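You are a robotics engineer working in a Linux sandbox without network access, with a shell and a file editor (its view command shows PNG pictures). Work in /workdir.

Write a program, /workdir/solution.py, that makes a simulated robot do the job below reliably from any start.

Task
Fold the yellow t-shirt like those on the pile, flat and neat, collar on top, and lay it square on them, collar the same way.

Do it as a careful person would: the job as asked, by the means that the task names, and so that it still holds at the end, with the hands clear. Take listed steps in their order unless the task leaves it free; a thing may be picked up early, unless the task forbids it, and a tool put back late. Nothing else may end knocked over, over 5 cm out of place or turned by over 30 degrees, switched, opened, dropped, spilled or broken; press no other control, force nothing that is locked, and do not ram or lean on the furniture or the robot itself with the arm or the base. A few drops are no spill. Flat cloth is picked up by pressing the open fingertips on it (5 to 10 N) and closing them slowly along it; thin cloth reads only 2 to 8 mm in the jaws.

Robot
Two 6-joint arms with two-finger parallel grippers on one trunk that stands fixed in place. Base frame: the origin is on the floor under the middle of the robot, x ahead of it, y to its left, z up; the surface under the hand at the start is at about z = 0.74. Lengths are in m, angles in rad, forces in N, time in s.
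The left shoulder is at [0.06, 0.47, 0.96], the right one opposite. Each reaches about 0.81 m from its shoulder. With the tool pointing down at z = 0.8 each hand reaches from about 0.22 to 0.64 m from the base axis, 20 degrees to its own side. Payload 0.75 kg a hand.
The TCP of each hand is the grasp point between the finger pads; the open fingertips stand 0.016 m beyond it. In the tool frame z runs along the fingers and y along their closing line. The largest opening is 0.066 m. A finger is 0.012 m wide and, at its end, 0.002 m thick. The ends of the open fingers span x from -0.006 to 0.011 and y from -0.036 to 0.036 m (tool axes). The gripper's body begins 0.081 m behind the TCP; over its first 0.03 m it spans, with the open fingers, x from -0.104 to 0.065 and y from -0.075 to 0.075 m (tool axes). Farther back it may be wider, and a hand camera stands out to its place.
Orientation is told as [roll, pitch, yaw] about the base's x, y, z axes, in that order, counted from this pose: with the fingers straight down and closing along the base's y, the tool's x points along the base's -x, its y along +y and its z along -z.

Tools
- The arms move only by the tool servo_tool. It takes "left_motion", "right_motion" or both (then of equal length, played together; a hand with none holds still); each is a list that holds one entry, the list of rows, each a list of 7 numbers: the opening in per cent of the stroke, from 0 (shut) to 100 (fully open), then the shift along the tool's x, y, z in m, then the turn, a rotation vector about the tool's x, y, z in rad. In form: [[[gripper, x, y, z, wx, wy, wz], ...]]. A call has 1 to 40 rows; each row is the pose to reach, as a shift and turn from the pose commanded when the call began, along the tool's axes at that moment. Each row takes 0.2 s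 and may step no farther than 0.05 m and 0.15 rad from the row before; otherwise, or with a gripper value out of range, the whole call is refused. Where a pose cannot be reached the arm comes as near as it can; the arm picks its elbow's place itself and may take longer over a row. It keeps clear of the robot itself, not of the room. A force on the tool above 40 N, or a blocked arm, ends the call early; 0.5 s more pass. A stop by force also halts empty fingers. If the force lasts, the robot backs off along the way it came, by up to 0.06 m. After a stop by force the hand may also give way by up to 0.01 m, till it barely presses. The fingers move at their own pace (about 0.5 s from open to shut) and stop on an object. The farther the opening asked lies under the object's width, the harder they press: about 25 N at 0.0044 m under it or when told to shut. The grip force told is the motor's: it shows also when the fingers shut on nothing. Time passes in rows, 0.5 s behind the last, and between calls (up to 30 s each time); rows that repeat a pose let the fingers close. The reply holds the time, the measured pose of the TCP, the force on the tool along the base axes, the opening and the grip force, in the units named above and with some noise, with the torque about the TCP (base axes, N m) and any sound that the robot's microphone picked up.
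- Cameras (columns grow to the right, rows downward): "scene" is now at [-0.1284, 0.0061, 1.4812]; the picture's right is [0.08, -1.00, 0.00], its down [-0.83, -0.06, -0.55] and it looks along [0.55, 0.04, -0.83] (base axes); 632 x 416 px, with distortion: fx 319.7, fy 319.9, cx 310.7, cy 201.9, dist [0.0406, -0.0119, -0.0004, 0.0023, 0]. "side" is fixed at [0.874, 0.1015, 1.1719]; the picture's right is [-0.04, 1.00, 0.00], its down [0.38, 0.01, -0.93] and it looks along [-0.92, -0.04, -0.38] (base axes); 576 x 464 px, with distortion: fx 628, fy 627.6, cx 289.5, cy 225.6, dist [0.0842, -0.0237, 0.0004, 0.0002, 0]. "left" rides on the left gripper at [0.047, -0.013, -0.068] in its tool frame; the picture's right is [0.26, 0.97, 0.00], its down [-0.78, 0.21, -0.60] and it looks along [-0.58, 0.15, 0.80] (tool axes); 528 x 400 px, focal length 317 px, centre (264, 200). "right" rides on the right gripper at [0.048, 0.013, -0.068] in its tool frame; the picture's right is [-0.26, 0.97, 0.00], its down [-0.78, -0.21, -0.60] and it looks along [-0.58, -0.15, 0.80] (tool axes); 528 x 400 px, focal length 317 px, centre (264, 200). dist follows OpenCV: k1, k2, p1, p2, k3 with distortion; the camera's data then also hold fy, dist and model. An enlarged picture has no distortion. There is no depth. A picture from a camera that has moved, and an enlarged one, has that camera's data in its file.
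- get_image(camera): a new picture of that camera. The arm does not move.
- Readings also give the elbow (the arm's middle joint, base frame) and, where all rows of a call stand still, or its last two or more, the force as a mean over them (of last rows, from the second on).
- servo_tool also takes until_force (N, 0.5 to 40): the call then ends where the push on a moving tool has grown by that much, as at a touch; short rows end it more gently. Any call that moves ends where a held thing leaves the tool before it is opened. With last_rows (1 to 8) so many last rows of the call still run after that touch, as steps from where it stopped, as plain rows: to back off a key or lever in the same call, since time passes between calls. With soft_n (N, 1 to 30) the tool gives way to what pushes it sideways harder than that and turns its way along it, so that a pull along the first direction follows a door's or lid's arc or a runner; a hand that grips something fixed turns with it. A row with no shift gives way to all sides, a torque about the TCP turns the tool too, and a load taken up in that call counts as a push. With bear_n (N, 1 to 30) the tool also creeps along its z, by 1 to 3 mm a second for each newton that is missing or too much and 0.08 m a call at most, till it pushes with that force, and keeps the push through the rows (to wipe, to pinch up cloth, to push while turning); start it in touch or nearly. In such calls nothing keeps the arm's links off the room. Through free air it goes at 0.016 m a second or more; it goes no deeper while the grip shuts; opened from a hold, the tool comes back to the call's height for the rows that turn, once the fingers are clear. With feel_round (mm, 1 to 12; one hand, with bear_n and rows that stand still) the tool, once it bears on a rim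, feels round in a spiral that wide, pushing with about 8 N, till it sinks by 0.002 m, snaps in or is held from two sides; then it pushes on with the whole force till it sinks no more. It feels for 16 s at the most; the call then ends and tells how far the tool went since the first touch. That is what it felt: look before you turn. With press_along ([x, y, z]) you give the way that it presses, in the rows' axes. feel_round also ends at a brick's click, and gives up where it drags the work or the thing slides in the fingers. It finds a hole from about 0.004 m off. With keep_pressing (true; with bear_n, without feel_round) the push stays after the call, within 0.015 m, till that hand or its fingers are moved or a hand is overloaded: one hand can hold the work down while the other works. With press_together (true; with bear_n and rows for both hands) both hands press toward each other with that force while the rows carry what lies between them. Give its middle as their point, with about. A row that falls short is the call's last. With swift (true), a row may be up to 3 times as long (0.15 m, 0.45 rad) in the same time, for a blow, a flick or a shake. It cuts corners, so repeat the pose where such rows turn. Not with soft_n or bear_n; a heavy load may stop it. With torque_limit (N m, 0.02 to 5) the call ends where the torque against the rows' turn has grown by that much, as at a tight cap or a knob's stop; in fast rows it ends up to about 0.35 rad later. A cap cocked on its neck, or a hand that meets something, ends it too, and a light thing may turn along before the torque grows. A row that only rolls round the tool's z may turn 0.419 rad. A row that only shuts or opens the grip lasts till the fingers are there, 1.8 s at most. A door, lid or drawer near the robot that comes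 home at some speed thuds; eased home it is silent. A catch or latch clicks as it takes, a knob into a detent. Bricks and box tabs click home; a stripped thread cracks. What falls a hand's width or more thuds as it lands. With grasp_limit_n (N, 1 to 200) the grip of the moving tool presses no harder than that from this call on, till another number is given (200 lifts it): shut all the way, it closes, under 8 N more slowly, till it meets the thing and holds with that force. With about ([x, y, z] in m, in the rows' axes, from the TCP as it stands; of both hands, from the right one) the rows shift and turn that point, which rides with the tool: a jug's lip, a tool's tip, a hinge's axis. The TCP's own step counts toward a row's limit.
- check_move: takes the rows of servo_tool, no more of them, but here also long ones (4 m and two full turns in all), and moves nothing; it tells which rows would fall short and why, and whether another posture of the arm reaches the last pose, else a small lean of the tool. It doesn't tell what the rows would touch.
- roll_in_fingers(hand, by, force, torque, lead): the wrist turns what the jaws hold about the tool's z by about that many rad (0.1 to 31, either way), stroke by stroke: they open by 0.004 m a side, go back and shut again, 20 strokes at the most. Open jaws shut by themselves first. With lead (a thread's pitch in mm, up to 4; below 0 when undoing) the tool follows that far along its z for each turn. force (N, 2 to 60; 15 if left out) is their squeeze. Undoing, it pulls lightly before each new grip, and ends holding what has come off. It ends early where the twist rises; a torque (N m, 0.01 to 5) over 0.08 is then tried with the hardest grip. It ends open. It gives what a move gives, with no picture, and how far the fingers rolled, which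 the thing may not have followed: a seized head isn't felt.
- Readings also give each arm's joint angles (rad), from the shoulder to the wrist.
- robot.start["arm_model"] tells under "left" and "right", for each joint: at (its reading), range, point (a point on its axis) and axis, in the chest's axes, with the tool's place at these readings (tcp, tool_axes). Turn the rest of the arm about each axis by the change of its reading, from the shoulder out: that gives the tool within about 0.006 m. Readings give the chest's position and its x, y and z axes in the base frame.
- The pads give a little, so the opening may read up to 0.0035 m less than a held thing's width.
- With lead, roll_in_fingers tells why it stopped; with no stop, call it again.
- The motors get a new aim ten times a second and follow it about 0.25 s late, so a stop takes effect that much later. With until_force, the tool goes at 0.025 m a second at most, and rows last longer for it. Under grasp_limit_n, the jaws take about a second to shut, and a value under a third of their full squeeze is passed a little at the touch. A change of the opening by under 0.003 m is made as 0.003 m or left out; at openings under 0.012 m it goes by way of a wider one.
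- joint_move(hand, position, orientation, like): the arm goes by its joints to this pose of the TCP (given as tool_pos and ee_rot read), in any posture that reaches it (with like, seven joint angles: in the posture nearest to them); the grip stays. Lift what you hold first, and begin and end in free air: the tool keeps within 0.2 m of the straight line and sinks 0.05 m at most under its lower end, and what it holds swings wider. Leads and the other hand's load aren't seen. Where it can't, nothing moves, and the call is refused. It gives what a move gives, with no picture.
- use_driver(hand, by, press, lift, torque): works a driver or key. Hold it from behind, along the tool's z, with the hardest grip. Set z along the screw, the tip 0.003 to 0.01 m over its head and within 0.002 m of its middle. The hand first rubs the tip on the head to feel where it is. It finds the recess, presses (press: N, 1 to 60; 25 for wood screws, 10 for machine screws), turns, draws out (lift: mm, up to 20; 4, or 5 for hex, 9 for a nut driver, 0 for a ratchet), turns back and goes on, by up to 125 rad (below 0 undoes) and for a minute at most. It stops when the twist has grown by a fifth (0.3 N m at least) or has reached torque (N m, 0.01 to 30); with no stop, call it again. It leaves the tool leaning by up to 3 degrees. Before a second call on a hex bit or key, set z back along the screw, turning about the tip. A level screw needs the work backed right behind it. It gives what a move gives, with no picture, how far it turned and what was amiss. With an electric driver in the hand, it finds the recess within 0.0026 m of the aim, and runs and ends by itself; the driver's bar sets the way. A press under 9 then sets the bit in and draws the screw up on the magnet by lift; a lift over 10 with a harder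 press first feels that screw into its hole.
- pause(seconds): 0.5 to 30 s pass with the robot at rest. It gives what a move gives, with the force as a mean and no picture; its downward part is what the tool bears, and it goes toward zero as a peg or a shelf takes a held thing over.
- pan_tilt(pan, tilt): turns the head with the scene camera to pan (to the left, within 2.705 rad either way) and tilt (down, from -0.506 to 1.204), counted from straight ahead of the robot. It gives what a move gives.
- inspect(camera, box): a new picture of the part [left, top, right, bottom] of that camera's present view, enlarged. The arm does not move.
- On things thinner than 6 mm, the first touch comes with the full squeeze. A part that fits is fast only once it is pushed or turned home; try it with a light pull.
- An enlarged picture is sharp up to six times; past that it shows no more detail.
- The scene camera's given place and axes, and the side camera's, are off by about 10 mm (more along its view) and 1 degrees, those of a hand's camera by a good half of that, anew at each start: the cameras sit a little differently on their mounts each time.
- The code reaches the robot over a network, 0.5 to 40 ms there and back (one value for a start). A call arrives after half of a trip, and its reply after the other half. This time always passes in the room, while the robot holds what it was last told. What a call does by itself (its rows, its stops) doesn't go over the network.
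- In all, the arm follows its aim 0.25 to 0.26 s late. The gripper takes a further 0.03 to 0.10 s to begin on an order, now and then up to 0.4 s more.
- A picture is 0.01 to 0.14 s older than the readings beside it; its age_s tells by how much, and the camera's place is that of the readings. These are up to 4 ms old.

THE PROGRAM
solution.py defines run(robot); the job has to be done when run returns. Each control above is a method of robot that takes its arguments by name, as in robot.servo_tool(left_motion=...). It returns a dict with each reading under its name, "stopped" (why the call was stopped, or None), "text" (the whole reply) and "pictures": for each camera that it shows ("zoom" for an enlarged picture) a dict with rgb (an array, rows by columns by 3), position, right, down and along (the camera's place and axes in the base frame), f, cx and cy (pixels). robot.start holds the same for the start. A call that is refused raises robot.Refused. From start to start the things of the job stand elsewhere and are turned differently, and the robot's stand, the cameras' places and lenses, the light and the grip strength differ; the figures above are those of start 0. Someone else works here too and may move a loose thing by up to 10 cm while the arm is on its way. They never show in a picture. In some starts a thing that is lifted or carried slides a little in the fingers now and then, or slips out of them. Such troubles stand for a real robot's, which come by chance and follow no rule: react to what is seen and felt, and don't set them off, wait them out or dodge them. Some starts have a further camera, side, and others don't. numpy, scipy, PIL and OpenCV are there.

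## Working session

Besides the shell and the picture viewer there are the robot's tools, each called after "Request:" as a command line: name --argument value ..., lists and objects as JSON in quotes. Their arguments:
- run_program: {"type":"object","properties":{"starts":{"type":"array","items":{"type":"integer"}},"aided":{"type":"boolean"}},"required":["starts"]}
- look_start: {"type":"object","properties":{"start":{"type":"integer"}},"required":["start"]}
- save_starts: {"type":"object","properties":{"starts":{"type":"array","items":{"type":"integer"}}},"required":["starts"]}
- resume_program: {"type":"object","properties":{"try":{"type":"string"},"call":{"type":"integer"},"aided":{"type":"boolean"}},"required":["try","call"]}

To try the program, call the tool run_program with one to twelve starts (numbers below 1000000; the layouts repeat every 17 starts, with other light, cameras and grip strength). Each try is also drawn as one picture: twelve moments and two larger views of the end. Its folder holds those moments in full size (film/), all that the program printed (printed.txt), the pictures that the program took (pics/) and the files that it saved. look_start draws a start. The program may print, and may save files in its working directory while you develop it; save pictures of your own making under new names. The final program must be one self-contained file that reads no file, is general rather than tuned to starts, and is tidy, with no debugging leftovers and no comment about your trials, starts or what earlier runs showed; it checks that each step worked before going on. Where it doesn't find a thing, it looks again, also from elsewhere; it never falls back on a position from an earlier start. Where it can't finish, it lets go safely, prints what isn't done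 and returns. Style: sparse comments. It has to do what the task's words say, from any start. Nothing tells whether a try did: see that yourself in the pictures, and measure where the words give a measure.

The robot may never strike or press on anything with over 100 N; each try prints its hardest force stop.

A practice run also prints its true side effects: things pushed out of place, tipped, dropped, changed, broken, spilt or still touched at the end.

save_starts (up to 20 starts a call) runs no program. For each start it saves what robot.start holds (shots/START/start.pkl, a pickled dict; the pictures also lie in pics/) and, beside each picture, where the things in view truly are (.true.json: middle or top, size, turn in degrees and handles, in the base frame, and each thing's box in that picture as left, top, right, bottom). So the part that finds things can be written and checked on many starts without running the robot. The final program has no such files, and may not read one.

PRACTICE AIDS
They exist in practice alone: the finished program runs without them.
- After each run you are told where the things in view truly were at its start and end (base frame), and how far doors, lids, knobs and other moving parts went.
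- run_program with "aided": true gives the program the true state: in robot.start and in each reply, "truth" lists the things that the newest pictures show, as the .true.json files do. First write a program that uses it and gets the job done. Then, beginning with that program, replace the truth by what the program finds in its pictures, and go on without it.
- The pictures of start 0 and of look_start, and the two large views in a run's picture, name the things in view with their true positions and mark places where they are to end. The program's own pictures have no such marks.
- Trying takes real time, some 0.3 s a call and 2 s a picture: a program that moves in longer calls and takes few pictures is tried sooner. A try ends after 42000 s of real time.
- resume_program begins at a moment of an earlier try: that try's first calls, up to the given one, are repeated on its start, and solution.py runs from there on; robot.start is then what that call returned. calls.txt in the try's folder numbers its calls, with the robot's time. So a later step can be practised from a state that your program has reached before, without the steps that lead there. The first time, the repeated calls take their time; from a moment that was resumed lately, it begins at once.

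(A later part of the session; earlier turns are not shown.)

```bash
cd /workdir/dev; cat act.py job.py
```

```text
UP = A(0, 0, 1)
PARK = {'left': A(0.29, 0.42, 1.08), 'right': A(0.29, -0.5, 1.08)}
INWARD = {'left': -np.pi / 2, 'right': np.pi / 2}


class Setback(Exception):
    """A step has not worked."""


def reaches(h, xy):
    return np.linalg.norm(xy - A(0.06, 0.47 * SIDE[h])) < 0.685 and xy[0] > 0.205


def low_pose(h, xy, z, R):
    """Pose with the fingertips at xy and z, or as little higher as keeps the gripper clear."""
    for rise in np.arange(0, 0.1, 0.003):
        p = lift(xy, z + rise) - 0.016 * in_reach(h, lift(xy, z + rise + 0.012), R)[:, 2]
        lean = in_reach(h, p, R)
        if (p + BODY[:8] @ lean.T)[:, 2].min() > TABLE + 0.018 and platform_gap(p, lean) > -0.008:
            break
    return p, lean


class Hands:
    """Picking up, carrying and laying down cloth."""

    def __init__(self, robot):
        self.robot = robot
        self.arms = Arms(robot)
        self.yaw = {h: 0.0 for h in HANDS}
        self.held = ()
        self.park(0)
        self.eyes = Eyes(robot)

    def park(self, opening=None, hands=HANDS):
        a = self.arms
        rise = {h: (lift(a.cmd[h][0], max(a.cmd[h][0][2], 0.88)),) for h in hands}
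        a.go([rise, {h: (PARK[h], tool(), opening) for h in hands}], step=0.12, swift=True)

    def calibrate(self):
        a, eyes, seen = self.arms, self.eyes, []
        for x, y in ((0.3, 0.36), (0.58, 0.4), (0.57, 0.2), (0.33, 0.1)):
            a.go({h: (A(x, SIDE[h] * y - (0.1 if h == 'right' else 0), 0.875), tool(), 0) for h in HANDS}, step=0.08, swift=True)
            a.go({h: (a.cmd[h][0] - 0.015 * UP,) for h in HANDS})
            for h in HANDS:
                p, R = a.pose(h)
                cam = eyes.zoom([p + A(0, 0.1, -0.05), p + A(0, -0.1, -0.05), p + 0.12 * UP])
                px, tip = fingertip(cam, p, R), p + R @ A(0.003, 0, 0.016)
                if px is not None and np.linalg.norm(on_plane(cam, px, tip[2]) - tip) < 0.06:
                    seen.append((h, cam, tip, px))
        misfit = eyes.calibrate(seen)
        log('calibration', (misfit * 1000).round(1), (eyes.fix * 1000).round())  #D
        self.park(60)
        eyes.find_table()

    def tip(self, h):
        p, R = self.arms.pose(h)
        return (p + 0.016 * R[:, 2])[:2] + self.eyes.offset(h)

    def place(self, h, xy, z, yaw=None, lean=(0, 0)):
        return low_pose(h, xy - self.eyes.offset(h), z, tool(self.yaw[h] if yaw is None else yaw, lean))

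    def carry(self, legs, **kw):
        a = self.arms
        if not a.go(legs, **kw):
            st(a, 'STOP')  #D
            raise Setback('a move was stopped')
        if any(a.r[h + '_width'] < 0.0006 for h in self.held):
            st(a, 'LOST')  #D
            raise Setback('the cloth slipped')

    def pinch(self, holds, opening=0.04, z=TABLE, hover=0.04, rise=0.04, least_lean=0.0, press=7.0):
        """holds: hand -> (point, yaw). Presses the open fingertips on the cloth there and shuts them."""
        a = self.arms
        poses = {h: pinch_pose(h, xy - self.eyes.offset(h), yaw, z, least_lean)[:2] for h, (xy, yaw) in holds.items()}
        self.carry([{h: (p + (hover + 0.07) * UP, R, opening / 0.00066) for h, (p, R) in poses.items()},
                    {**{h: (p + hover * UP,) for h, (p, R) in poses.items()}, 'step': 0.04}], step=0.1, swift=True)
        lag, sink = {}, {}
        for h, (p, R) in poses.items():
            self.yaw[h] = heading([R[1, 1], -R[0, 1]])
            self.yaw[h] += 2 * np.pi * round((heading(outward(h, p)) - self.yaw[h]) / (2 * np.pi))
            lag[h] = a.pos(h) - a.cmd[h][0]
            sink[h] = press * np.linalg.norm(p[:2] - A(0.06, 0.47 * SIDE[h])) ** 2 / 300
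        self.carry({**{h: (p - lag[h] + (0.003 - 0.5 * sink[h]) * UP,) for h, (p, R) in poses.items()}, 'step': 0.025})
        st(a, 'down', poses)  #D
        level = {h: np.clip(a.pos(h)[2], p[2], p[2] + 0.03) for h, (p, R) in poses.items()}
        self.held = tuple(h for h in HANDS if h in self.held or h in poses)
        self.carry([{h: (lift(a.cmd[h][0], level[h] - lag[h][2] - sink[h] - 0.001) if h in poses else None,) for h in HANDS},
                    {h: (None, None, 0) for h in poses},
                    {h: (lift(poses[h][0], level[h] + rise + 0.01),) for h in poses}])
        st(a, 'shut', poses)  #D

    def let_go(self, opening=60, away=None):
        a = self.arms
        hands = self.held or HANDS
        self.held = ()
        a.go([{h: (None, None, opening) for h in HANDS},
              {h: (a.cmd[h][0] + lift((away or {}).get(h, A(0, 0)), 0.04),) for h in hands}])
        self.park(60)

    def set_down(self, goals, **kw):
        """Brings the fingertips to goals (hand -> (point, height)), making up for the arms' lag."""
        a = self.arms
        legs = {}
        for h, (xy, z) in goals.items():
            lag = (a.pos(h) - a.cmd[h][0])[:2].clip(-0.012, 0.012)
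            legs[h] = self.place(h, xy - 0.7 * lag, z - 0.004, **kw.get(h, {}))
        self.carry(legs, step=0.02)
        for h, (xy, z) in goals.items(): log('   set down', h, 'off', ((self.tip(h) - xy) * 1000).round(), 'z', a.pos(h)[2])  #D

    def pair(self, mid, z, span, turned=0.0):
        across = way(turned + np.pi / 2)
        legs = {}
        for h in HANDS:
            xy = mid + SIDE[h] * span / 2 * across
            home = heading(outward(h, xy))
            R = tool(home + np.clip(self.yaw[h] + turned - home, -2.0, 2.0))
            legs[h] = low_pose(h, xy - self.eyes.offset(h), z, R) if z < 0.83 else (lift(xy, z + 0.016), R)
        return legs

    def hold_up(self, mid, z, limit):
        """Lifts what both hands hold and draws it taut between them; gives the span."""
        a = self.arms
        line = self.tip('left') - self.tip('right')
        span = np.linalg.norm(line)
        for h in HANDS:
            self.yaw[h] -= wrap(heading(line) - np.pi / 2)
        self.carry(self.pair(mid, z, span), step=0.07, swift=True)
        while True:
            got = np.linalg.norm((a.pos('left') - a.pos('right'))[:2])
            log('   span %.3f got %.3f' % (span, got))  #D
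            if span - got > 0.018 or span >= limit:
                return got
            span = min(span + 0.035, limit)
            self.carry(self.pair(mid, z, span))


def trail(start, end, top, bottom):
    """Way down for the hand of a hanging cloth, so that the cloth lies out taut from start toward end."""
    return [(start + s * (end - start), bottom + h * (top - bottom)) for s, h in ((0.34, 0.72), (0.66, 0.42), (0.89, 0.16), (1.0, 0.0))]


FOLDED = A(0.229, 0.189)


class Job(Hands):
    def __init__(self, robot):
        super().__init__(robot)
        self.calibrate()
        self.pile = self.eyes.pile(0.78)
        log('pile', self.pile.frame.origin, np.degrees(self.pile.frame.angle), self.pile.size)  #D

    def look(self, tag=''):
        view = self.eyes.shirt()
        keep(self, view, tag)  #D
        return view

    def end_hold(self, view, xy, inset):
        return view.hold_near(xy, inset), heading(view.outward(xy))

    def share(self, ends):
        """Gives each hand one of two points, or None where they are out of reach."""
        for left, right in (sorted(ends, key=lambda p: -p[1]), sorted(ends, key=lambda p: p[1])):
            if reaches('left', left) and reaches('right', right) and left[1] > right[1] - 0.03 and np.linalg.norm(left - right) > 0.19:
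                return {'left': left, 'right': right}

    def draw_out(self, view, point, inset):
        """Hangs the shirt from one point and draws it out to the left; the hand keeps hold."""
        self.pinch({'left': self.end_hold(view, point, inset)}, hover=0.07)
        start, end = A(0.33, -0.12), A(0.48, min(0.42, self.eyes.left_edge - 0.1))
        R = tool(self.yaw['left'])
        self.carry([{'left': (lift(start + A(0.03, 0.08), 1.2), R), 'step': 0.08}, {'left': (lift(start, 1.31), R), 'step': 0.06},
                    {'left': (None,), 'rows': 2}] +
                   [{'left': (lift(xy, z), R), 'step': 0.07} for xy, z in trail(start, end, 1.3, TABLE + 0.03)], swift=True)

    def lay_out(self, drop):
        """Stretches the shirt between the hands and lays it down toward the robot."""
        y = max(0.115, self.pile.corners[:, 1].max() + 0.25)
        top = TABLE + drop + 0.03
        span = self.hold_up(A(0.55, y), top, 0.56) + 0.005
        shot(self, 'held')  #D
        far, near = A(0.64, y), A(0.295, y)
        self.carry([self.pair(far, top - 0.03, span)] + [self.pair(xy, z, span) for xy, z in trail(far, near, top - 0.03, TABLE + 0.008)],
                   step=0.06, swift=True)
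        self.let_go()

    def lane(self):
        """Sideways place for the flat shirt that keeps it off the pile."""
        for y in np.arange(0.01, 0.07, 0.005):
            if self.pile.gap(Frame((0.655, y), 0)(RIM)).min() > 0.015:
                break
        return y

    def front_faces_me(self, span):
        mid = (self.arms.pos('left') + self.arms.pos('right')) / 2
        chest = mid + np.array([[0, y, z] for y in np.arange(-0.11, 0.11, 0.004) for z in np.arange(-0.36, -0.16, 0.004)])
        cam = self.eyes.whole()
        u, v = np.round(project(cam, chest)).astype(int).T
        warm, _, _, hue = (m[v, u] for m in colours(cam['rgb'].astype(np.float32)))
        share = np.mean(warm & (hue < np.percentile(hue[warm], 70) - 0.13)) if warm.any() else 0.0
        log('print share', share)  #D
        return share > 0.03

    def lay_by_hem(self, view, corners, may_turn=True):
        """Hangs the shirt by its hem corners and lays it face down, collar away; turns it round first if need be."""
        along = heading(corners['left'] - corners['right'])
        holds = {}
        for h, xy in corners.items():
            yaw = pinch_yaw(h, view.hold_near(xy), along)
            holds[h] = view.hold_across(xy, yaw, 0.017), yaw
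        log('hem holds', holds)  #D
        self.pinch(holds, opening=0.034)
        y = self.lane()
        top = TABLE + 0.44
        span = self.hold_up(A(0.5, y + 0.03), top, 0.3) + 0.004
        for h in HANDS:
            self.yaw[h] = INWARD[h] + np.pi * round((self.yaw[h] - INWARD[h]) / np.pi)
        front = self.front_faces_me(span)
        shot(self, 'hem')  #D
        if may_turn and not front:
            start, end = A(0.47, 0.18), A(0.39, -0.01)
            legs = [self.pair(start, top, span, 0.5)]
            legs += [self.pair(xy, z, span - 0.01, t) for (xy, z), t in zip(trail(start, end, top - 0.12, TABLE + 0.02), (1.0, 1.45, 1.75, 1.8))]
            self.carry(legs, step=0.06, swift=True)
            spots = {'left': self.tip('right'), 'right': self.tip('left')}
            self.let_go()
            view = self.look('turned')
            out = unit(spots['left'] - spots['right'])
            corners = {h: view.nearest(spots[h] + 0.04 * SIDE[h] * out + 0.03 * spin(-np.pi / 2) @ out) for h in HANDS}
            return self.lay_by_hem(view, corners, False)
        far, near = A(0.7 - y / 2, y), A(0.255, y)
        self.carry([{**self.pair(far, top, span), 'step': 0.09}, {**self.pair(far, top - 0.07, span), 'step': 0.07}] +
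                   [self.pair(xy, z, span) for xy, z in trail(far, near, top - 0.07, TABLE + 0.006)], step=0.06, swift=True)
        st(self.arms, 'laid')  #D
        self.let_go()

    def hem_corners(self, view):
        match = Match(view, BOTTOM)
        log('hem score', round(match.score, 2))  #D
        if match.score > 0.86:
            return [view.nearest(match.frame(HEM * (1, s) + A(-0.02, 0.02 * s))) for s in (1, -1)]

    def sleeve_ends(self, view):
        match, s = max(((Match(view, TOP & (RIM[:, 1] * s > 0.05)), s) for s in (1, -1)), key=lambda m: m[0].score)
        log('sleeve score', round(match.score, 2))  #D
        if match.score > 0.72:
            local = match.frame.local(view.edge)
            other = view.edge[np.argmax(local @ A(0.5, -s) - 2 * np.maximum(-0.2 - local[:, 0], 0))]
            return [view.nearest(match.frame(CUFF_TOP * (1, s) + A(0, 0.02 * s))), other]

    def spread(self):
        """Works the shirt open until it lies flat, face down and collar away."""
        done, inset = [], 0.02
        for _ in range(12):
            view = self.look('state')
            if time.time() - T0 > 4500: break  #D
            match = Match(view, WHOLE)
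            log('whole score', round(match.score, 2), match.frame.origin.round(3), round(np.degrees(match.frame.angle)), done)  #D
            if match.score > 0.62 and abs(match.frame.angle) < 0.3 and view.print.sum() < 100 and match.fit[BOTTOM].mean() > 0.6:
                return view, match.frame
            hem, sleeves = self.hem_corners(view), self.sleeve_ends(view)
            try:
                if hem and self.share([view.hold_near(p) for p in hem]) and done[-2:] != ['hem'] * 2:
                    done.append('hem')
                    hands = self.share([view.hold_near(p) for p in hem])
                    self.lay_by_hem(view, {h: min(hem, key=lambda p: np.linalg.norm(p - hands[h])) for h in HANDS})
                elif sleeves and self.share([view.hold_near(p, inset) for p in sleeves]) and done[-2:] != ['sleeves'] * 2:
                    done.append('sleeves')
                    hands = self.share([view.hold_near(p, inset) for p in sleeves])
                    self.pinch({h: self.end_hold(view, min(sleeves, key=lambda p: np.linalg.norm(p - hands[h])), inset) for h in HANDS})
                    self.lay_out(0.42)
                else:
                    tips = [t[1] for t in view.tips() if reaches('left', view.hold_near(t[1], inset))]
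                    point = tips[0]
                    if done[-1:] == ['drawn']:
                        point = max(tips, key=lambda p: np.linalg.norm(p - A(0.48, 0.42)))
                    done.append('drawn')
                    self.draw_out(view, point, inset)
                    view = self.look('drawn')
                    end = view.farthest(self.tip('left'))
                    length = np.linalg.norm(end - self.tip('left'))
                    log('length', length)  #D
                    if length > (0.41 if done[-2:] == ['drawn'] * 2 else 0.45) and reaches('right', view.hold_near(end)):
                        self.pinch({'right': self.end_hold(view, end, 0.016)})
                        done.append('ends')
                        self.lay_out(0.33)
                    else:
                        self.let_go()
                inset = 0.02
            except Setback as why:
                log('setback', why)  #D
                inset = min(inset + 0.008, 0.036)
                self.put_down()
        raise Setback('the shirt would not lie flat')

    def put_down(self):
        a = self.arms
        holding = [h for h in HANDS if h in self.held and a.r[h + '_width'] > 0.0006 and a.cmd[h][0][2] > 0.85]
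        if holding:
            a.go({h: self.place(h, A(0.38, 0.1 + 0.17 * SIDE[h]), TABLE + 0.06, 0.0) for h in holding}, step=0.07, swift=True)
        self.let_go()

    def turn_over(self, goals, height, land=0.012, leans=None):
        """Carries what the hands hold along a low arc to the goals and leaves it there."""
        starts = {h: self.tip(h) for h in goals}
        extra = {h: {'lean': leans[h]} if leans else {} for h in goals}
        legs = [{h: self.place(h, starts[h] + t * (goals[h] - starts[h]), TABLE + land + 0.008 + up * height[h], **extra[h]) for h in goals}
                for t, up in ((0.2, 0.75), (0.5, 1.0), (0.8, 0.7), (0.96, 0.25))]
        self.carry(legs, step=0.03)
        self.set_down({h: (goals[h], TABLE + land) for h in goals}, **extra)
        self.let_go(40, {h: 0.015 * unit(goals[h] - starts[h]) for h in goals})

    def flap_hold(self, view, frame, h, s, part):
        if part == 'sleeve':
            want, yaw = frame(A(-0.125, 0.23 * s)), frame.angle
        else:
            want, yaw = frame((HEM + A(-0.01, 0.01)) * (1, s)), frame.angle - s * np.pi / 4
        yaw = pinch_yaw(h, view.hold_near(want), yaw)
        xy = view.hold_across(want, yaw, 0.017, 0.003)
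        u, v = frame.local(xy)
        flap = s * v - FOLDED[1] / 2
        return (xy, yaw), frame(A(u, s * (FOLDED[1] / 2 - flap + 0.014))), 0.5 * flap

    def fold_flaps(self, view, frame, picks, leans=None):
        plan = {h: self.flap_hold(view, frame, h, s, part) for h, (s, part) in picks.items()}
        log('flaps', picks, plan)  #D
        self.pinch({h: p[0] for h, p in plan.items()}, opening=0.034, rise=0.015)
        self.turn_over({h: p[1] for h, p in plan.items()}, {h: p[2] for h, p in plan.items()}, leans=leans)

    def fold_sides(self, view, frame):
        if VARIANT % 2 == 0 and reaches('right', view.hold_near(frame(HEM))):
            self.fold_flaps(view, frame, {'left': (-1, 'hem'), 'right': (-1, 'sleeve')})
            view = self.look('side1')
            self.fold_flaps(view, frame, {'left': (1, 'sleeve'), 'right': (1, 'hem')})
        else:
            self.fold_flaps(view, frame, {'right': (-1, 'sleeve')})
            view = self.look('side1')
            self.fold_flaps(view, frame, {'left': (1, 'sleeve')})
            view = self.look('side2')
            self.fold_flaps(view, frame, {'left': (1, 'hem'), 'right': (-1, 'hem')}, {h: 0.5 * way(INWARD[h]) for h in HANDS})

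    def fold_half(self, frame):
        view = self.look('strip')
        local = frame.local(view.edge)
        crease = local[:, 0].max() - FOLDED[0]
        holds, goals = {}, {}
        for h in HANDS:
            want = frame(A(HEM[0], SIDE[h] * FOLDED[1] / 2))
            want[0] = max(want[0], 0.262)
            xy = view.hold_across(want, INWARD[h] + frame.angle, 0.017)
            u, v = frame.local(xy)
            holds[h] = xy, INWARD[h] + frame.angle
            goals[h] = frame(A(2 * crease - u - 0.02, np.clip(v, -0.082, 0.082)))
        log('half', holds, goals)  #D
        self.pinch(holds, opening=0.034, rise=0.02, least_lean=0.4)
        self.turn_over(goals, {h: 0.1 for h in HANDS}, 0.02, {h: 0.4 * way(INWARD[h]) for h in HANDS})

    def stack(self, frame):
        view = self.look('bundle')
        local = frame.local(view.points)
        near = np.percentile(local[:, 0], 0.5)
        middle = np.mean(np.percentile(local[local[:, 0] < near + 0.08, 1], (2, 98)))
        half = (0.017, 0.017, 0.028, 0.028)[VARIANT % 4]
        inset = 0.02
        pile = self.pile = self.eyes.pile(0.78)
        self.pinch({'right': (frame(A(near + inset, middle)), frame.angle + np.pi / 2)}, opening=2 * half, z=TABLE + 0.004, rise=0.02)
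        twist = self.yaw['right'] - frame.angle - np.pi
        R = tool(self.yaw['right'])
        at = self.tip('right')
        self.carry([{'right': (lift(at + A(0.03, -0.01), 0.9), R)}, {'right': (lift(at + A(0.05, -0.05), 1.07), R)}], step=0.04)
        shot(self, 'lifted')  #D
        self.yaw['right'] = pile.frame.angle + twist
        R = tool(self.yaw['right'])
        far, end = pile.frame(A(0.15, 0)), pile.frame(A(inset - pile.size[0] / 2, 0))
        self.carry([{'right': (lift((at + far) / 2, 1.07), tool(self.yaw['right'] + np.pi / 2))}, {'right': (lift(far, 1.06), R)},
                    {'right': (None,), 'rows': 3}], step=0.04)
        shot(self, 'over')  #D
        way_down = trail(far, end, 1.02, pile.z + 0.012)
        self.carry([{'right': self.place('right', xy, z)} for xy, z in way_down[:-1]], step=0.03)
        shot(self, 'draped')  #D
        self.set_down({'right': (end, pile.z + 0.012)})
        self.let_go(60, {'right': -0.015 * way(pile.frame.angle)})
        keep(self, self.eyes.shirt(0.795), 'stacked')  #D
        shot(self, 'end')  #D


def run(robot):
    global VARIANT
    VARIANT = layout(robot)
    job = Job(robot)
    try:
        view, frame = job.spread()
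        job.fold_sides(view, frame)
        job.fold_half(frame)
        job.stack(frame)
    except Setback as why:
        log('FAILED', why)  #D
        job.put_down()
        job.look('failed')
```

```bash
cd /workdir; ls; ls runs | head -50; ls runs/007_start11; cat runs/007_start11/calls.txt | tail -75; cat dev/big.py dev/seq.py
```

```text
__pycache__
dev
pics
runs
shots
solution.py
start0
002_start0
003_start0
004_start0
004_start11
004_start12
004_start2
004_start3
004_start5
004_start7
004_start9
005_start0
005_start14
005_start6
005_start9
006_start0
006_start1
006_start10
006_start11
006_start2
006_start3
006_start4
006_start5
006_start6
006_start7
006_start8
006_start9
007_start0
007_start10
007_start11
007_start14
007_start2
007_start3
007_start4
007_start5
007_start6
007_start7
007_start8
007_start9
calls.txt
film
film.png
log.txt
pics
printed.txt
solution.py
v01_state.json
v01_state_raw.png
v02_drawn.json
v02_drawn_raw.png
v03_state.json
v03_state_raw.png
v04_drawn.json
v04_drawn_raw.png
v05_held.jpg
v06_state.json
v06_state_raw.png
v07_held.jpg
v08_state.json
v08_state_raw.png
v09_hem.jpg
v10_state.json
v10_state_raw.png
v11_side1.json
v11_side1_raw.png
v12_side2.json
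v12_side2_raw.png
v13_strip.json
v13_strip_raw.png
v14_bundle.json
v14_bundle_raw.png
v15_lifted.jpg
v16_over.jpg
v17_draped.jpg
v18_stacked.json
v18_stacked_raw.png
v19_end.jpg
w05_held.jpg
w07_held.jpg
w09_hem.jpg
w15_lifted.jpg
w16_over.jpg
w17_draped.jpg
w19_end.jpg
77 76.5 s servo_tool
78 78.4 s servo_tool
79 79.1 s servo_tool
80 79.1 s get_image
81 79.1 s inspect
82 79.1 s get_image
83 82.9 s servo_tool
84 84.0 s servo_tool
85 85.5 s servo_tool
86 85.5 s get_image
87 85.6 s inspect
88 85.7 s check_move
89 87.7 s servo_tool
90 88.6 s servo_tool
91 90.5 s servo_tool
92 93.2 s servo_tool
93 94.1 s servo_tool
94 95.7 s servo_tool
95 98.3 s servo_tool
96 98.3 s get_image
97 98.4 s inspect
98 98.5 s check_move
99 100.6 s servo_tool
100 101.5 s servo_tool
101 107.4 s servo_tool
102 109.3 s servo_tool
103 110.3 s servo_tool
104 111.4 s servo_tool
105 113.8 s servo_tool
106 113.8 s get_image
107 113.9 s inspect
108 113.9 s check_move
109 115.9 s servo_tool
110 116.8 s servo_tool
111 123.2 s servo_tool
112 125.3 s servo_tool
113 126.1 s servo_tool
114 127.2 s servo_tool
115 128.8 s servo_tool
116 128.8 s get_image
117 128.9 s inspect
118 129.0 s check_move
119 130.9 s servo_tool
120 131.8 s servo_tool
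121 138.3 s servo_tool
122 141.9 s servo_tool
123 142.8 s servo_tool
124 143.9 s servo_tool
125 146.4 s servo_tool
126 146.4 s get_image
127 146.5 s inspect
128 146.6 s check_move
129 146.6 s get_image
130 146.7 s inspect
131 149.2 s servo_tool
132 150.1 s servo_tool
133 156.0 s servo_tool
134 158.2 s servo_tool
135 158.2 s inspect
136 158.2 s get_image
137 162.7 s servo_tool
138 165.4 s servo_tool
139 165.4 s inspect
140 165.4 s get_image
141 168.3 s servo_tool
142 168.3 s inspect
143 168.4 s get_image
144 169.5 s servo_tool
145 171.4 s servo_tool
146 173.1 s servo_tool
147 173.1 s get_image
148 173.2 s inspect
149 173.3 s check_move
150 173.3 s inspect
151 173.3 s get_image
"""big.py RUN regex cols w starts...: crops around the cloth."""
from util import *
import re
exec(open('/workdir/dev/see.py').read())
def tile(f,w,span=0.54):
    if f.endswith('.jpg'):
        im=cv2.imread(f); m=opened(colours(im[:,:,::-1].astype(np.float32))[1],2); m=biggest(m); q=np.argwhere(m)
        c=(q.min(0)+q.max(0))//2 if len(q) else (200,300); r=int(max(75,np.ptp(q,axis=0).max()*0.7)) if len(q) else 200
        im=cv2.getRectSubPix(im,(2*r,2*r),(float(c[1]),float(c[0])))
    else:
        im=cv2.imread(f); J=json.load(open(f[:-8]+'.json')); T=J['truth']
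        m=biggest(opened(colours(im[:,:,::-1].astype(np.float32))[1],2)); q=np.argwhere(m); c=(q.min(0)+q.max(0))//2; r=int(max(80,np.ptp(q,axis=0).max()*0.56))
        for gx in np.arange(0.2,0.9,0.05):
            for gy in np.arange(-0.7,0.7,0.05): im[tuple(np.round(to_px((gx,gy))).astype(int)[::-1])]=255
        if T:
            for p,k in zip(T['own_corners']+[T['neck']],[(255,0,0),(255,0,0),(0,0,255),(0,0,255),(255,0,255)]): cv2.circle(im,tuple(np.round(to_px(p[:2])).astype(int)),1,k,-1)
        for p in J['marks']: cv2.drawMarker(im,tuple(to_px(p[:2]).astype(int)),(255,255,255),1,6,1)
        im=cv2.getRectSubPix(im,(2*r,2*r),(float(c[1]),float(c[0])))
    o=cv2.resize(im,(w,w),interpolation=cv2.INTER_CUBIC)
    cv2.putText(o,re.search(r'(\d+)_start(\d+)',f).expand(r'\1/\2 ')+os.path.basename(f).replace('_raw','')[1:-4],(2,14),0,.5,(255,255,255),1)
    return o
if __name__=='__main__':
    run,pat,cols,w=sys.argv[1],sys.argv[2],int(sys.argv[3]),int(sys.argv[4]); ims=[]
    for k in sys.argv[5:] or sorted({int(d.split('start')[1]) for d in glob.glob(f'/workdir/runs/{run}_start*')}):
        fs=sorted(glob.glob(f'/workdir/runs/{run}_start{k}/v*_raw.png')+glob.glob(f'/workdir/runs/{run}_start{k}/[vw]*.jpg'),key=lambda f:os.path.basename(f)[1:])
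        ims+=[tile(f,w) for f in fs if re.search(pat,os.path.basename(f))]
    sheet(ims,cols,'/workdir/dev/s.png')
"""seq.py RUN starts... : one row per start with the saved views, truth and grasp marks drawn in."""
from util import *
import re
exec(open('/workdir/dev/see.py').read())
def tile(f,w=250,box=((0.76,0.58),(0.18,-0.26))):
    if f.endswith('.jpg'):
        im=cv2.imread(f)[0:330,130:500]
    else:
        im=cv2.imread(f); J=json.load(open(f[:-8]+'.json')); T=J['truth']
        if T:
            for p,c,t in zip(T['own_corners']+[T['neck']],[(255,0,0),(255,0,0),(0,0,255),(0,0,255),(255,0,255)],'HHSSN'):
                q=tuple(to_px(p[:2]).astype(int)); cv2.circle(im,q,3,c,-1); cv2.putText(im,t,(q[0]+4,q[1]-4),0,.6,c,2)
        for m in J['marks']: cv2.drawMarker(im,tuple(to_px(m[:2]).astype(int)),(255,255,255),1,12,2)
        (a,b),(c,d)=to_px(box).astype(int); im=im[b:d,a:c]
    h=int(w*0.7); s=min(w/im.shape[1],h/im.shape[0]); im=cv2.resize(im,None,fx=s,fy=s,interpolation=cv2.INTER_AREA)
    o=np.zeros((h+1,w+1,3),np.uint8); o[:im.shape[0],:im.shape[1]]=im
    cv2.putText(o,re.search(r'start(\d+)',f).group(1)+' '+os.path.basename(f).replace('_raw','')[1:-4],(2,12),0,.42,(255,255,255),1)
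    return o
if __name__=='__main__':
    run=sys.argv[1]; pat=sys.argv[2]; w=int(sys.argv[3]); rows=[]
    for k in sys.argv[4:]:
        fs=sorted(glob.glob(f'/workdir/runs/{run}_start{k}/v*_raw.png')+glob.glob(f'/workdir/runs/{run}_start{k}/v*.jpg'))
        rows.append([tile(f,w) for f in fs if re.search(pat,os.path.basename(f))])
    n=min(max(map(len,rows)),1900//w); ims=[]
    for r in rows: ims+=r+[rows[0][0]*0]*(-len(r)%n)
    sheet(ims,n,'/workdir/dev/s.png')
```

View /workdir/start0/pics/000_scene.png

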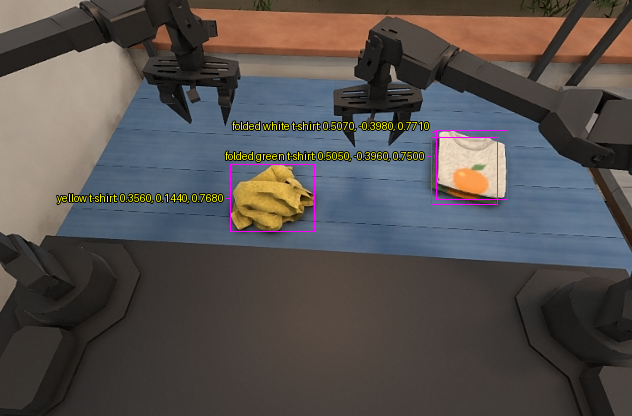

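```bash
cd /workdir/dev; python3 big.py 007 'v(09|1[0-9])_' 5 380 11 14; cat /workdir/runs/007_start11/printed.txt | tail -20; cat /workdir/runs/007_start11/log.txt | tail -70
```

```text
down t=75.0 real=2262  
     l [0.5662, 0.2494, 0.7593] err [ 2 -5 10] rerr 0.01 F [-2.0, -0.5, 9.5] w 0.0334 0.9
     r [0.514, -0.0422, 0.7575] err [ 3  3 10] rerr 0.01 F [1.8, 1.3, 4.8] w 0.0334 0.3
shut t=76.5 real=2307  
     l [0.5599, 0.2519, 0.7937] err [ -5   0 -16] rerr 0.03 F [0.6, -0.8, -2.9] w 0.0022 33.1
     r [0.5064, -0.0451, 0.7891] err [ -6  -2 -18] rerr 0.03 F [2.8, 2.2, -4.4] w 0.0031 33.1
   span 0.298 got 0.292
   span 0.300 got 0.293
print share 0.13090909090909092
     truth [[0.513, -0.115, 1.168], [0.51, 0.194, 1.17], [0.538, 0.191, 0.816], [0.466, -0.152, 0.837]] neck [0.527, 0.034, 0.755] open 0.15 top 1.186
v09_hem
laid t=82.9 real=2488  
     l [0.2599, 0.1548, 0.7671] err [ 4 -4  5] rerr 0.01 F [1.5, -2.1, 3.2] w 0.0022 33.4
     r [0.2566, -0.1338, 0.7684] err [3 4 6] rerr 0.02 F [0.7, 1.1, 1.9] w 0.0029 33.4
     truth [[0.243, -0.141, 0.761], [0.256, 0.161, 0.757], [0.607, 0.158, 0.755], [0.565, -0.244, 0.749]] neck [0.662, -0.002, 0.742] open 0.95 top 0.765
v10_state area 0.1440
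whole score 0.76 [0.659 0.003] -1 ['drawn', 'drawn', 'ends', 'sleeves', 'hem']
flaps {'right': (-1, 'sleeve')} {'right': ((array([ 0.54 , -0.216]), np.float64(-0.011594989457661686)), array([0.54274899, 0.02107391]), np.float64(0.06277246279292757))}
down t=88.6 real=2591  
     r [0.54, -0.2145, 0.7582] err [0 5 7] rerr 0.01 F [-2.8, -0.9, 6.6] w 0.0338 0.0
shut t=90.5 real=2688  
     r [0.5336, -0.2163, 0.7661] err [ -5  -1 -17] rerr 0.03 F [1.5, 1.3, -4.2] w 0.0022 33.0
   set down right off [ 0. -1.] z 0.765
     truth [[0.235, -0.063, 0.745], [0.259, 0.158, 0.757], [0.611, 0.148, 0.755], [0.529, 0.001, 0.758]] neck [0.662, -0.014, 0.742] open 0.71 top 0.775
v11_side1 area 0.1080
flaps {'left': (1, 'sleeve')} {'left': ((array([0.564, 0.16 ]), np.float64(-0.011594989457661686)), array([0.56273135, 0.05059121]), np.float64(0.030854036389055595))}
down t=101.5 real=3243  
     l [0.5661, 0.1566, 0.7621] err [ 3 -5 13] rerr 0.02 F [-2.4, 2.2, 8.9] w 0.0341 0.0
shut t=107.4 real=3690  
     l [0.5599, 0.1594, 0.7706] err [ -4   0 -17] rerr 0.02 F [8.2, -4.6, -5.0] w 0.0053 3.5
   set down left off [1. 0.] z 0.7658
     truth [[0.235, -0.061, 0.745], [0.257, 0.116, 0.751], [0.598, 0.034, 0.766], [0.527, 0.005, 0.758]] neck [0.662, -0.004, 0.742] open 0.59 top 0.781
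v12_side2 area 0.0884
flaps {'left': (1, 'hem'), 'right': (-1, 'hem')} {'left': ((array([0.264, 0.122]), np.float64(-0.79699315285511)), array([0.26369315, 0.09553736]), np.float64(0.010116104143605024)), 'right': ((array([ 0.256, -0.076]), np.float64(0.7738031739397866)), array([ 0.25557905, -0.11230308]), np.float64(-0.005576380117593163))}
down t=116.8 real=4151  
     l [0.2665, 0.119, 0.763] err [ 3 -6 11] rerr 0.02 F [-1.3, 3.0, 16.0] w 0.0343 1.0
     r [0.2567, -0.0734, 0.7587] err [1 4 8] rerr 0.02 F [0.7, 0.0, 6.7] w 0.0341 0.1
shut t=123.2 real=4772  
     l [0.2641, 0.126, 0.7808] err [ 0  4 -7] rerr 0.02 F [1.2, 0.9, -5.2] w 0.0024 33.2
     r [0.2547, -0.0788, 0.7742] err [ -1  -4 -10] rerr 0.02 F [0.2, 1.2, -4.8] w 0.0058 4.1
   set down left off [ 3. -2.] z 0.7687
   set down right off [2. 4.] z 0.7678
     truth [[0.247, -0.089, 0.744], [0.243, 0.089, 0.75], [0.58, 0.039, 0.761], [0.517, 0.002, 0.758]] neck [0.656, -0.002, 0.742] open 0.6 top 0.783
v13_strip area 0.0899
half {'left': (array([0.262, 0.1  ]), -1.5823913162525605), 'right': (array([ 0.262, -0.088]), 1.5592013373372327)} {'left': array([0.60109677, 0.08535678]), 'right': array([ 0.59701557, -0.07860692])}
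down t=131.8 real=5023  
     l [0.2682, 0.1001, 0.7672] err [ 8 -8 17] rerr 0.04 F [-3.0, 7.8, 24.2] w 0.0334 0.6
     r [0.2639, -0.0916, 0.7604] err [ 5  4 11] rerr 0.03 F [-1.6, -4.2, 13.4] w 0.0334 0.1
shut t=138.3 real=5224  
     l [0.2629, 0.1096, 0.7898] err [ 0  4 -7] rerr 0.02 F [0.9, -1.0, -4.4] w 0.0041 33.4
     r [0.2613, -0.0956, 0.785] err [ 0 -2 -5] rerr 0.01 F [1.5, 3.3, -5.7] w 0.0041 32.9
   set down left off [-0. -3.] z 0.7759
   set down right off [-1.  2.] z 0.7717
     truth [[0.595, -0.076, 0.76], [0.628, 0.061, 0.756], [0.578, 0.042, 0.747], [0.515, 0.001, 0.759]] neck [0.645, 0.005, 0.742] open 0.3 top 0.79
v14_bundle area 0.0443
down t=150.1 real=5543  
     r [0.4625, 0.0039, 0.7619] err [ 4  2 10] rerr 0.01 F [1.9, 0.6, 5.6] w 0.0562 0.0
shut t=156.0 real=5862  
     r [0.458, -0.0021, 0.7715] err [ -2  -5 -20] rerr 0.03 F [2.8, 2.4, -4.6] w 0.0067 10.9
     truth [[0.559, -0.109, 0.872], [0.563, 0.035, 0.873], [0.552, -0.022, 0.905], [0.541, -0.051, 1.002]] neck [0.565, -0.044, 0.871] open 0.13 top 1.065
v15_lifted
     truth [[0.627, -0.405, 0.871], [0.546, -0.478, 0.854], [0.611, -0.505, 0.807], [0.583, -0.435, 1.005]] neck [0.585, -0.422, 0.87] open 0.12 top 1.073
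v16_over
     truth [[0.562, -0.337, 0.776], [0.491, -0.449, 0.783], [0.557, -0.474, 0.78], [0.43, -0.357, 0.787]] neck [0.518, -0.398, 0.783] open 0.21 top 0.864
v17_draped
   set down right off [5. 0.] z 0.8101
     truth [[0.568, -0.332, 0.754], [0.487, -0.453, 0.786], [0.548, -0.467, 0.783], [0.428, -0.355, 0.789]] neck [0.515, -0.399, 0.783] open 0.23 top 0.861
v18_stacked area 0.0380
     truth [[0.568, -0.332, 0.754], [0.487, -0.453, 0.786], [0.548, -0.467, 0.783], [0.428, -0.355, 0.789]] neck [0.515, -0.399, 0.783] open 0.23 top 0.861
v19_end
```

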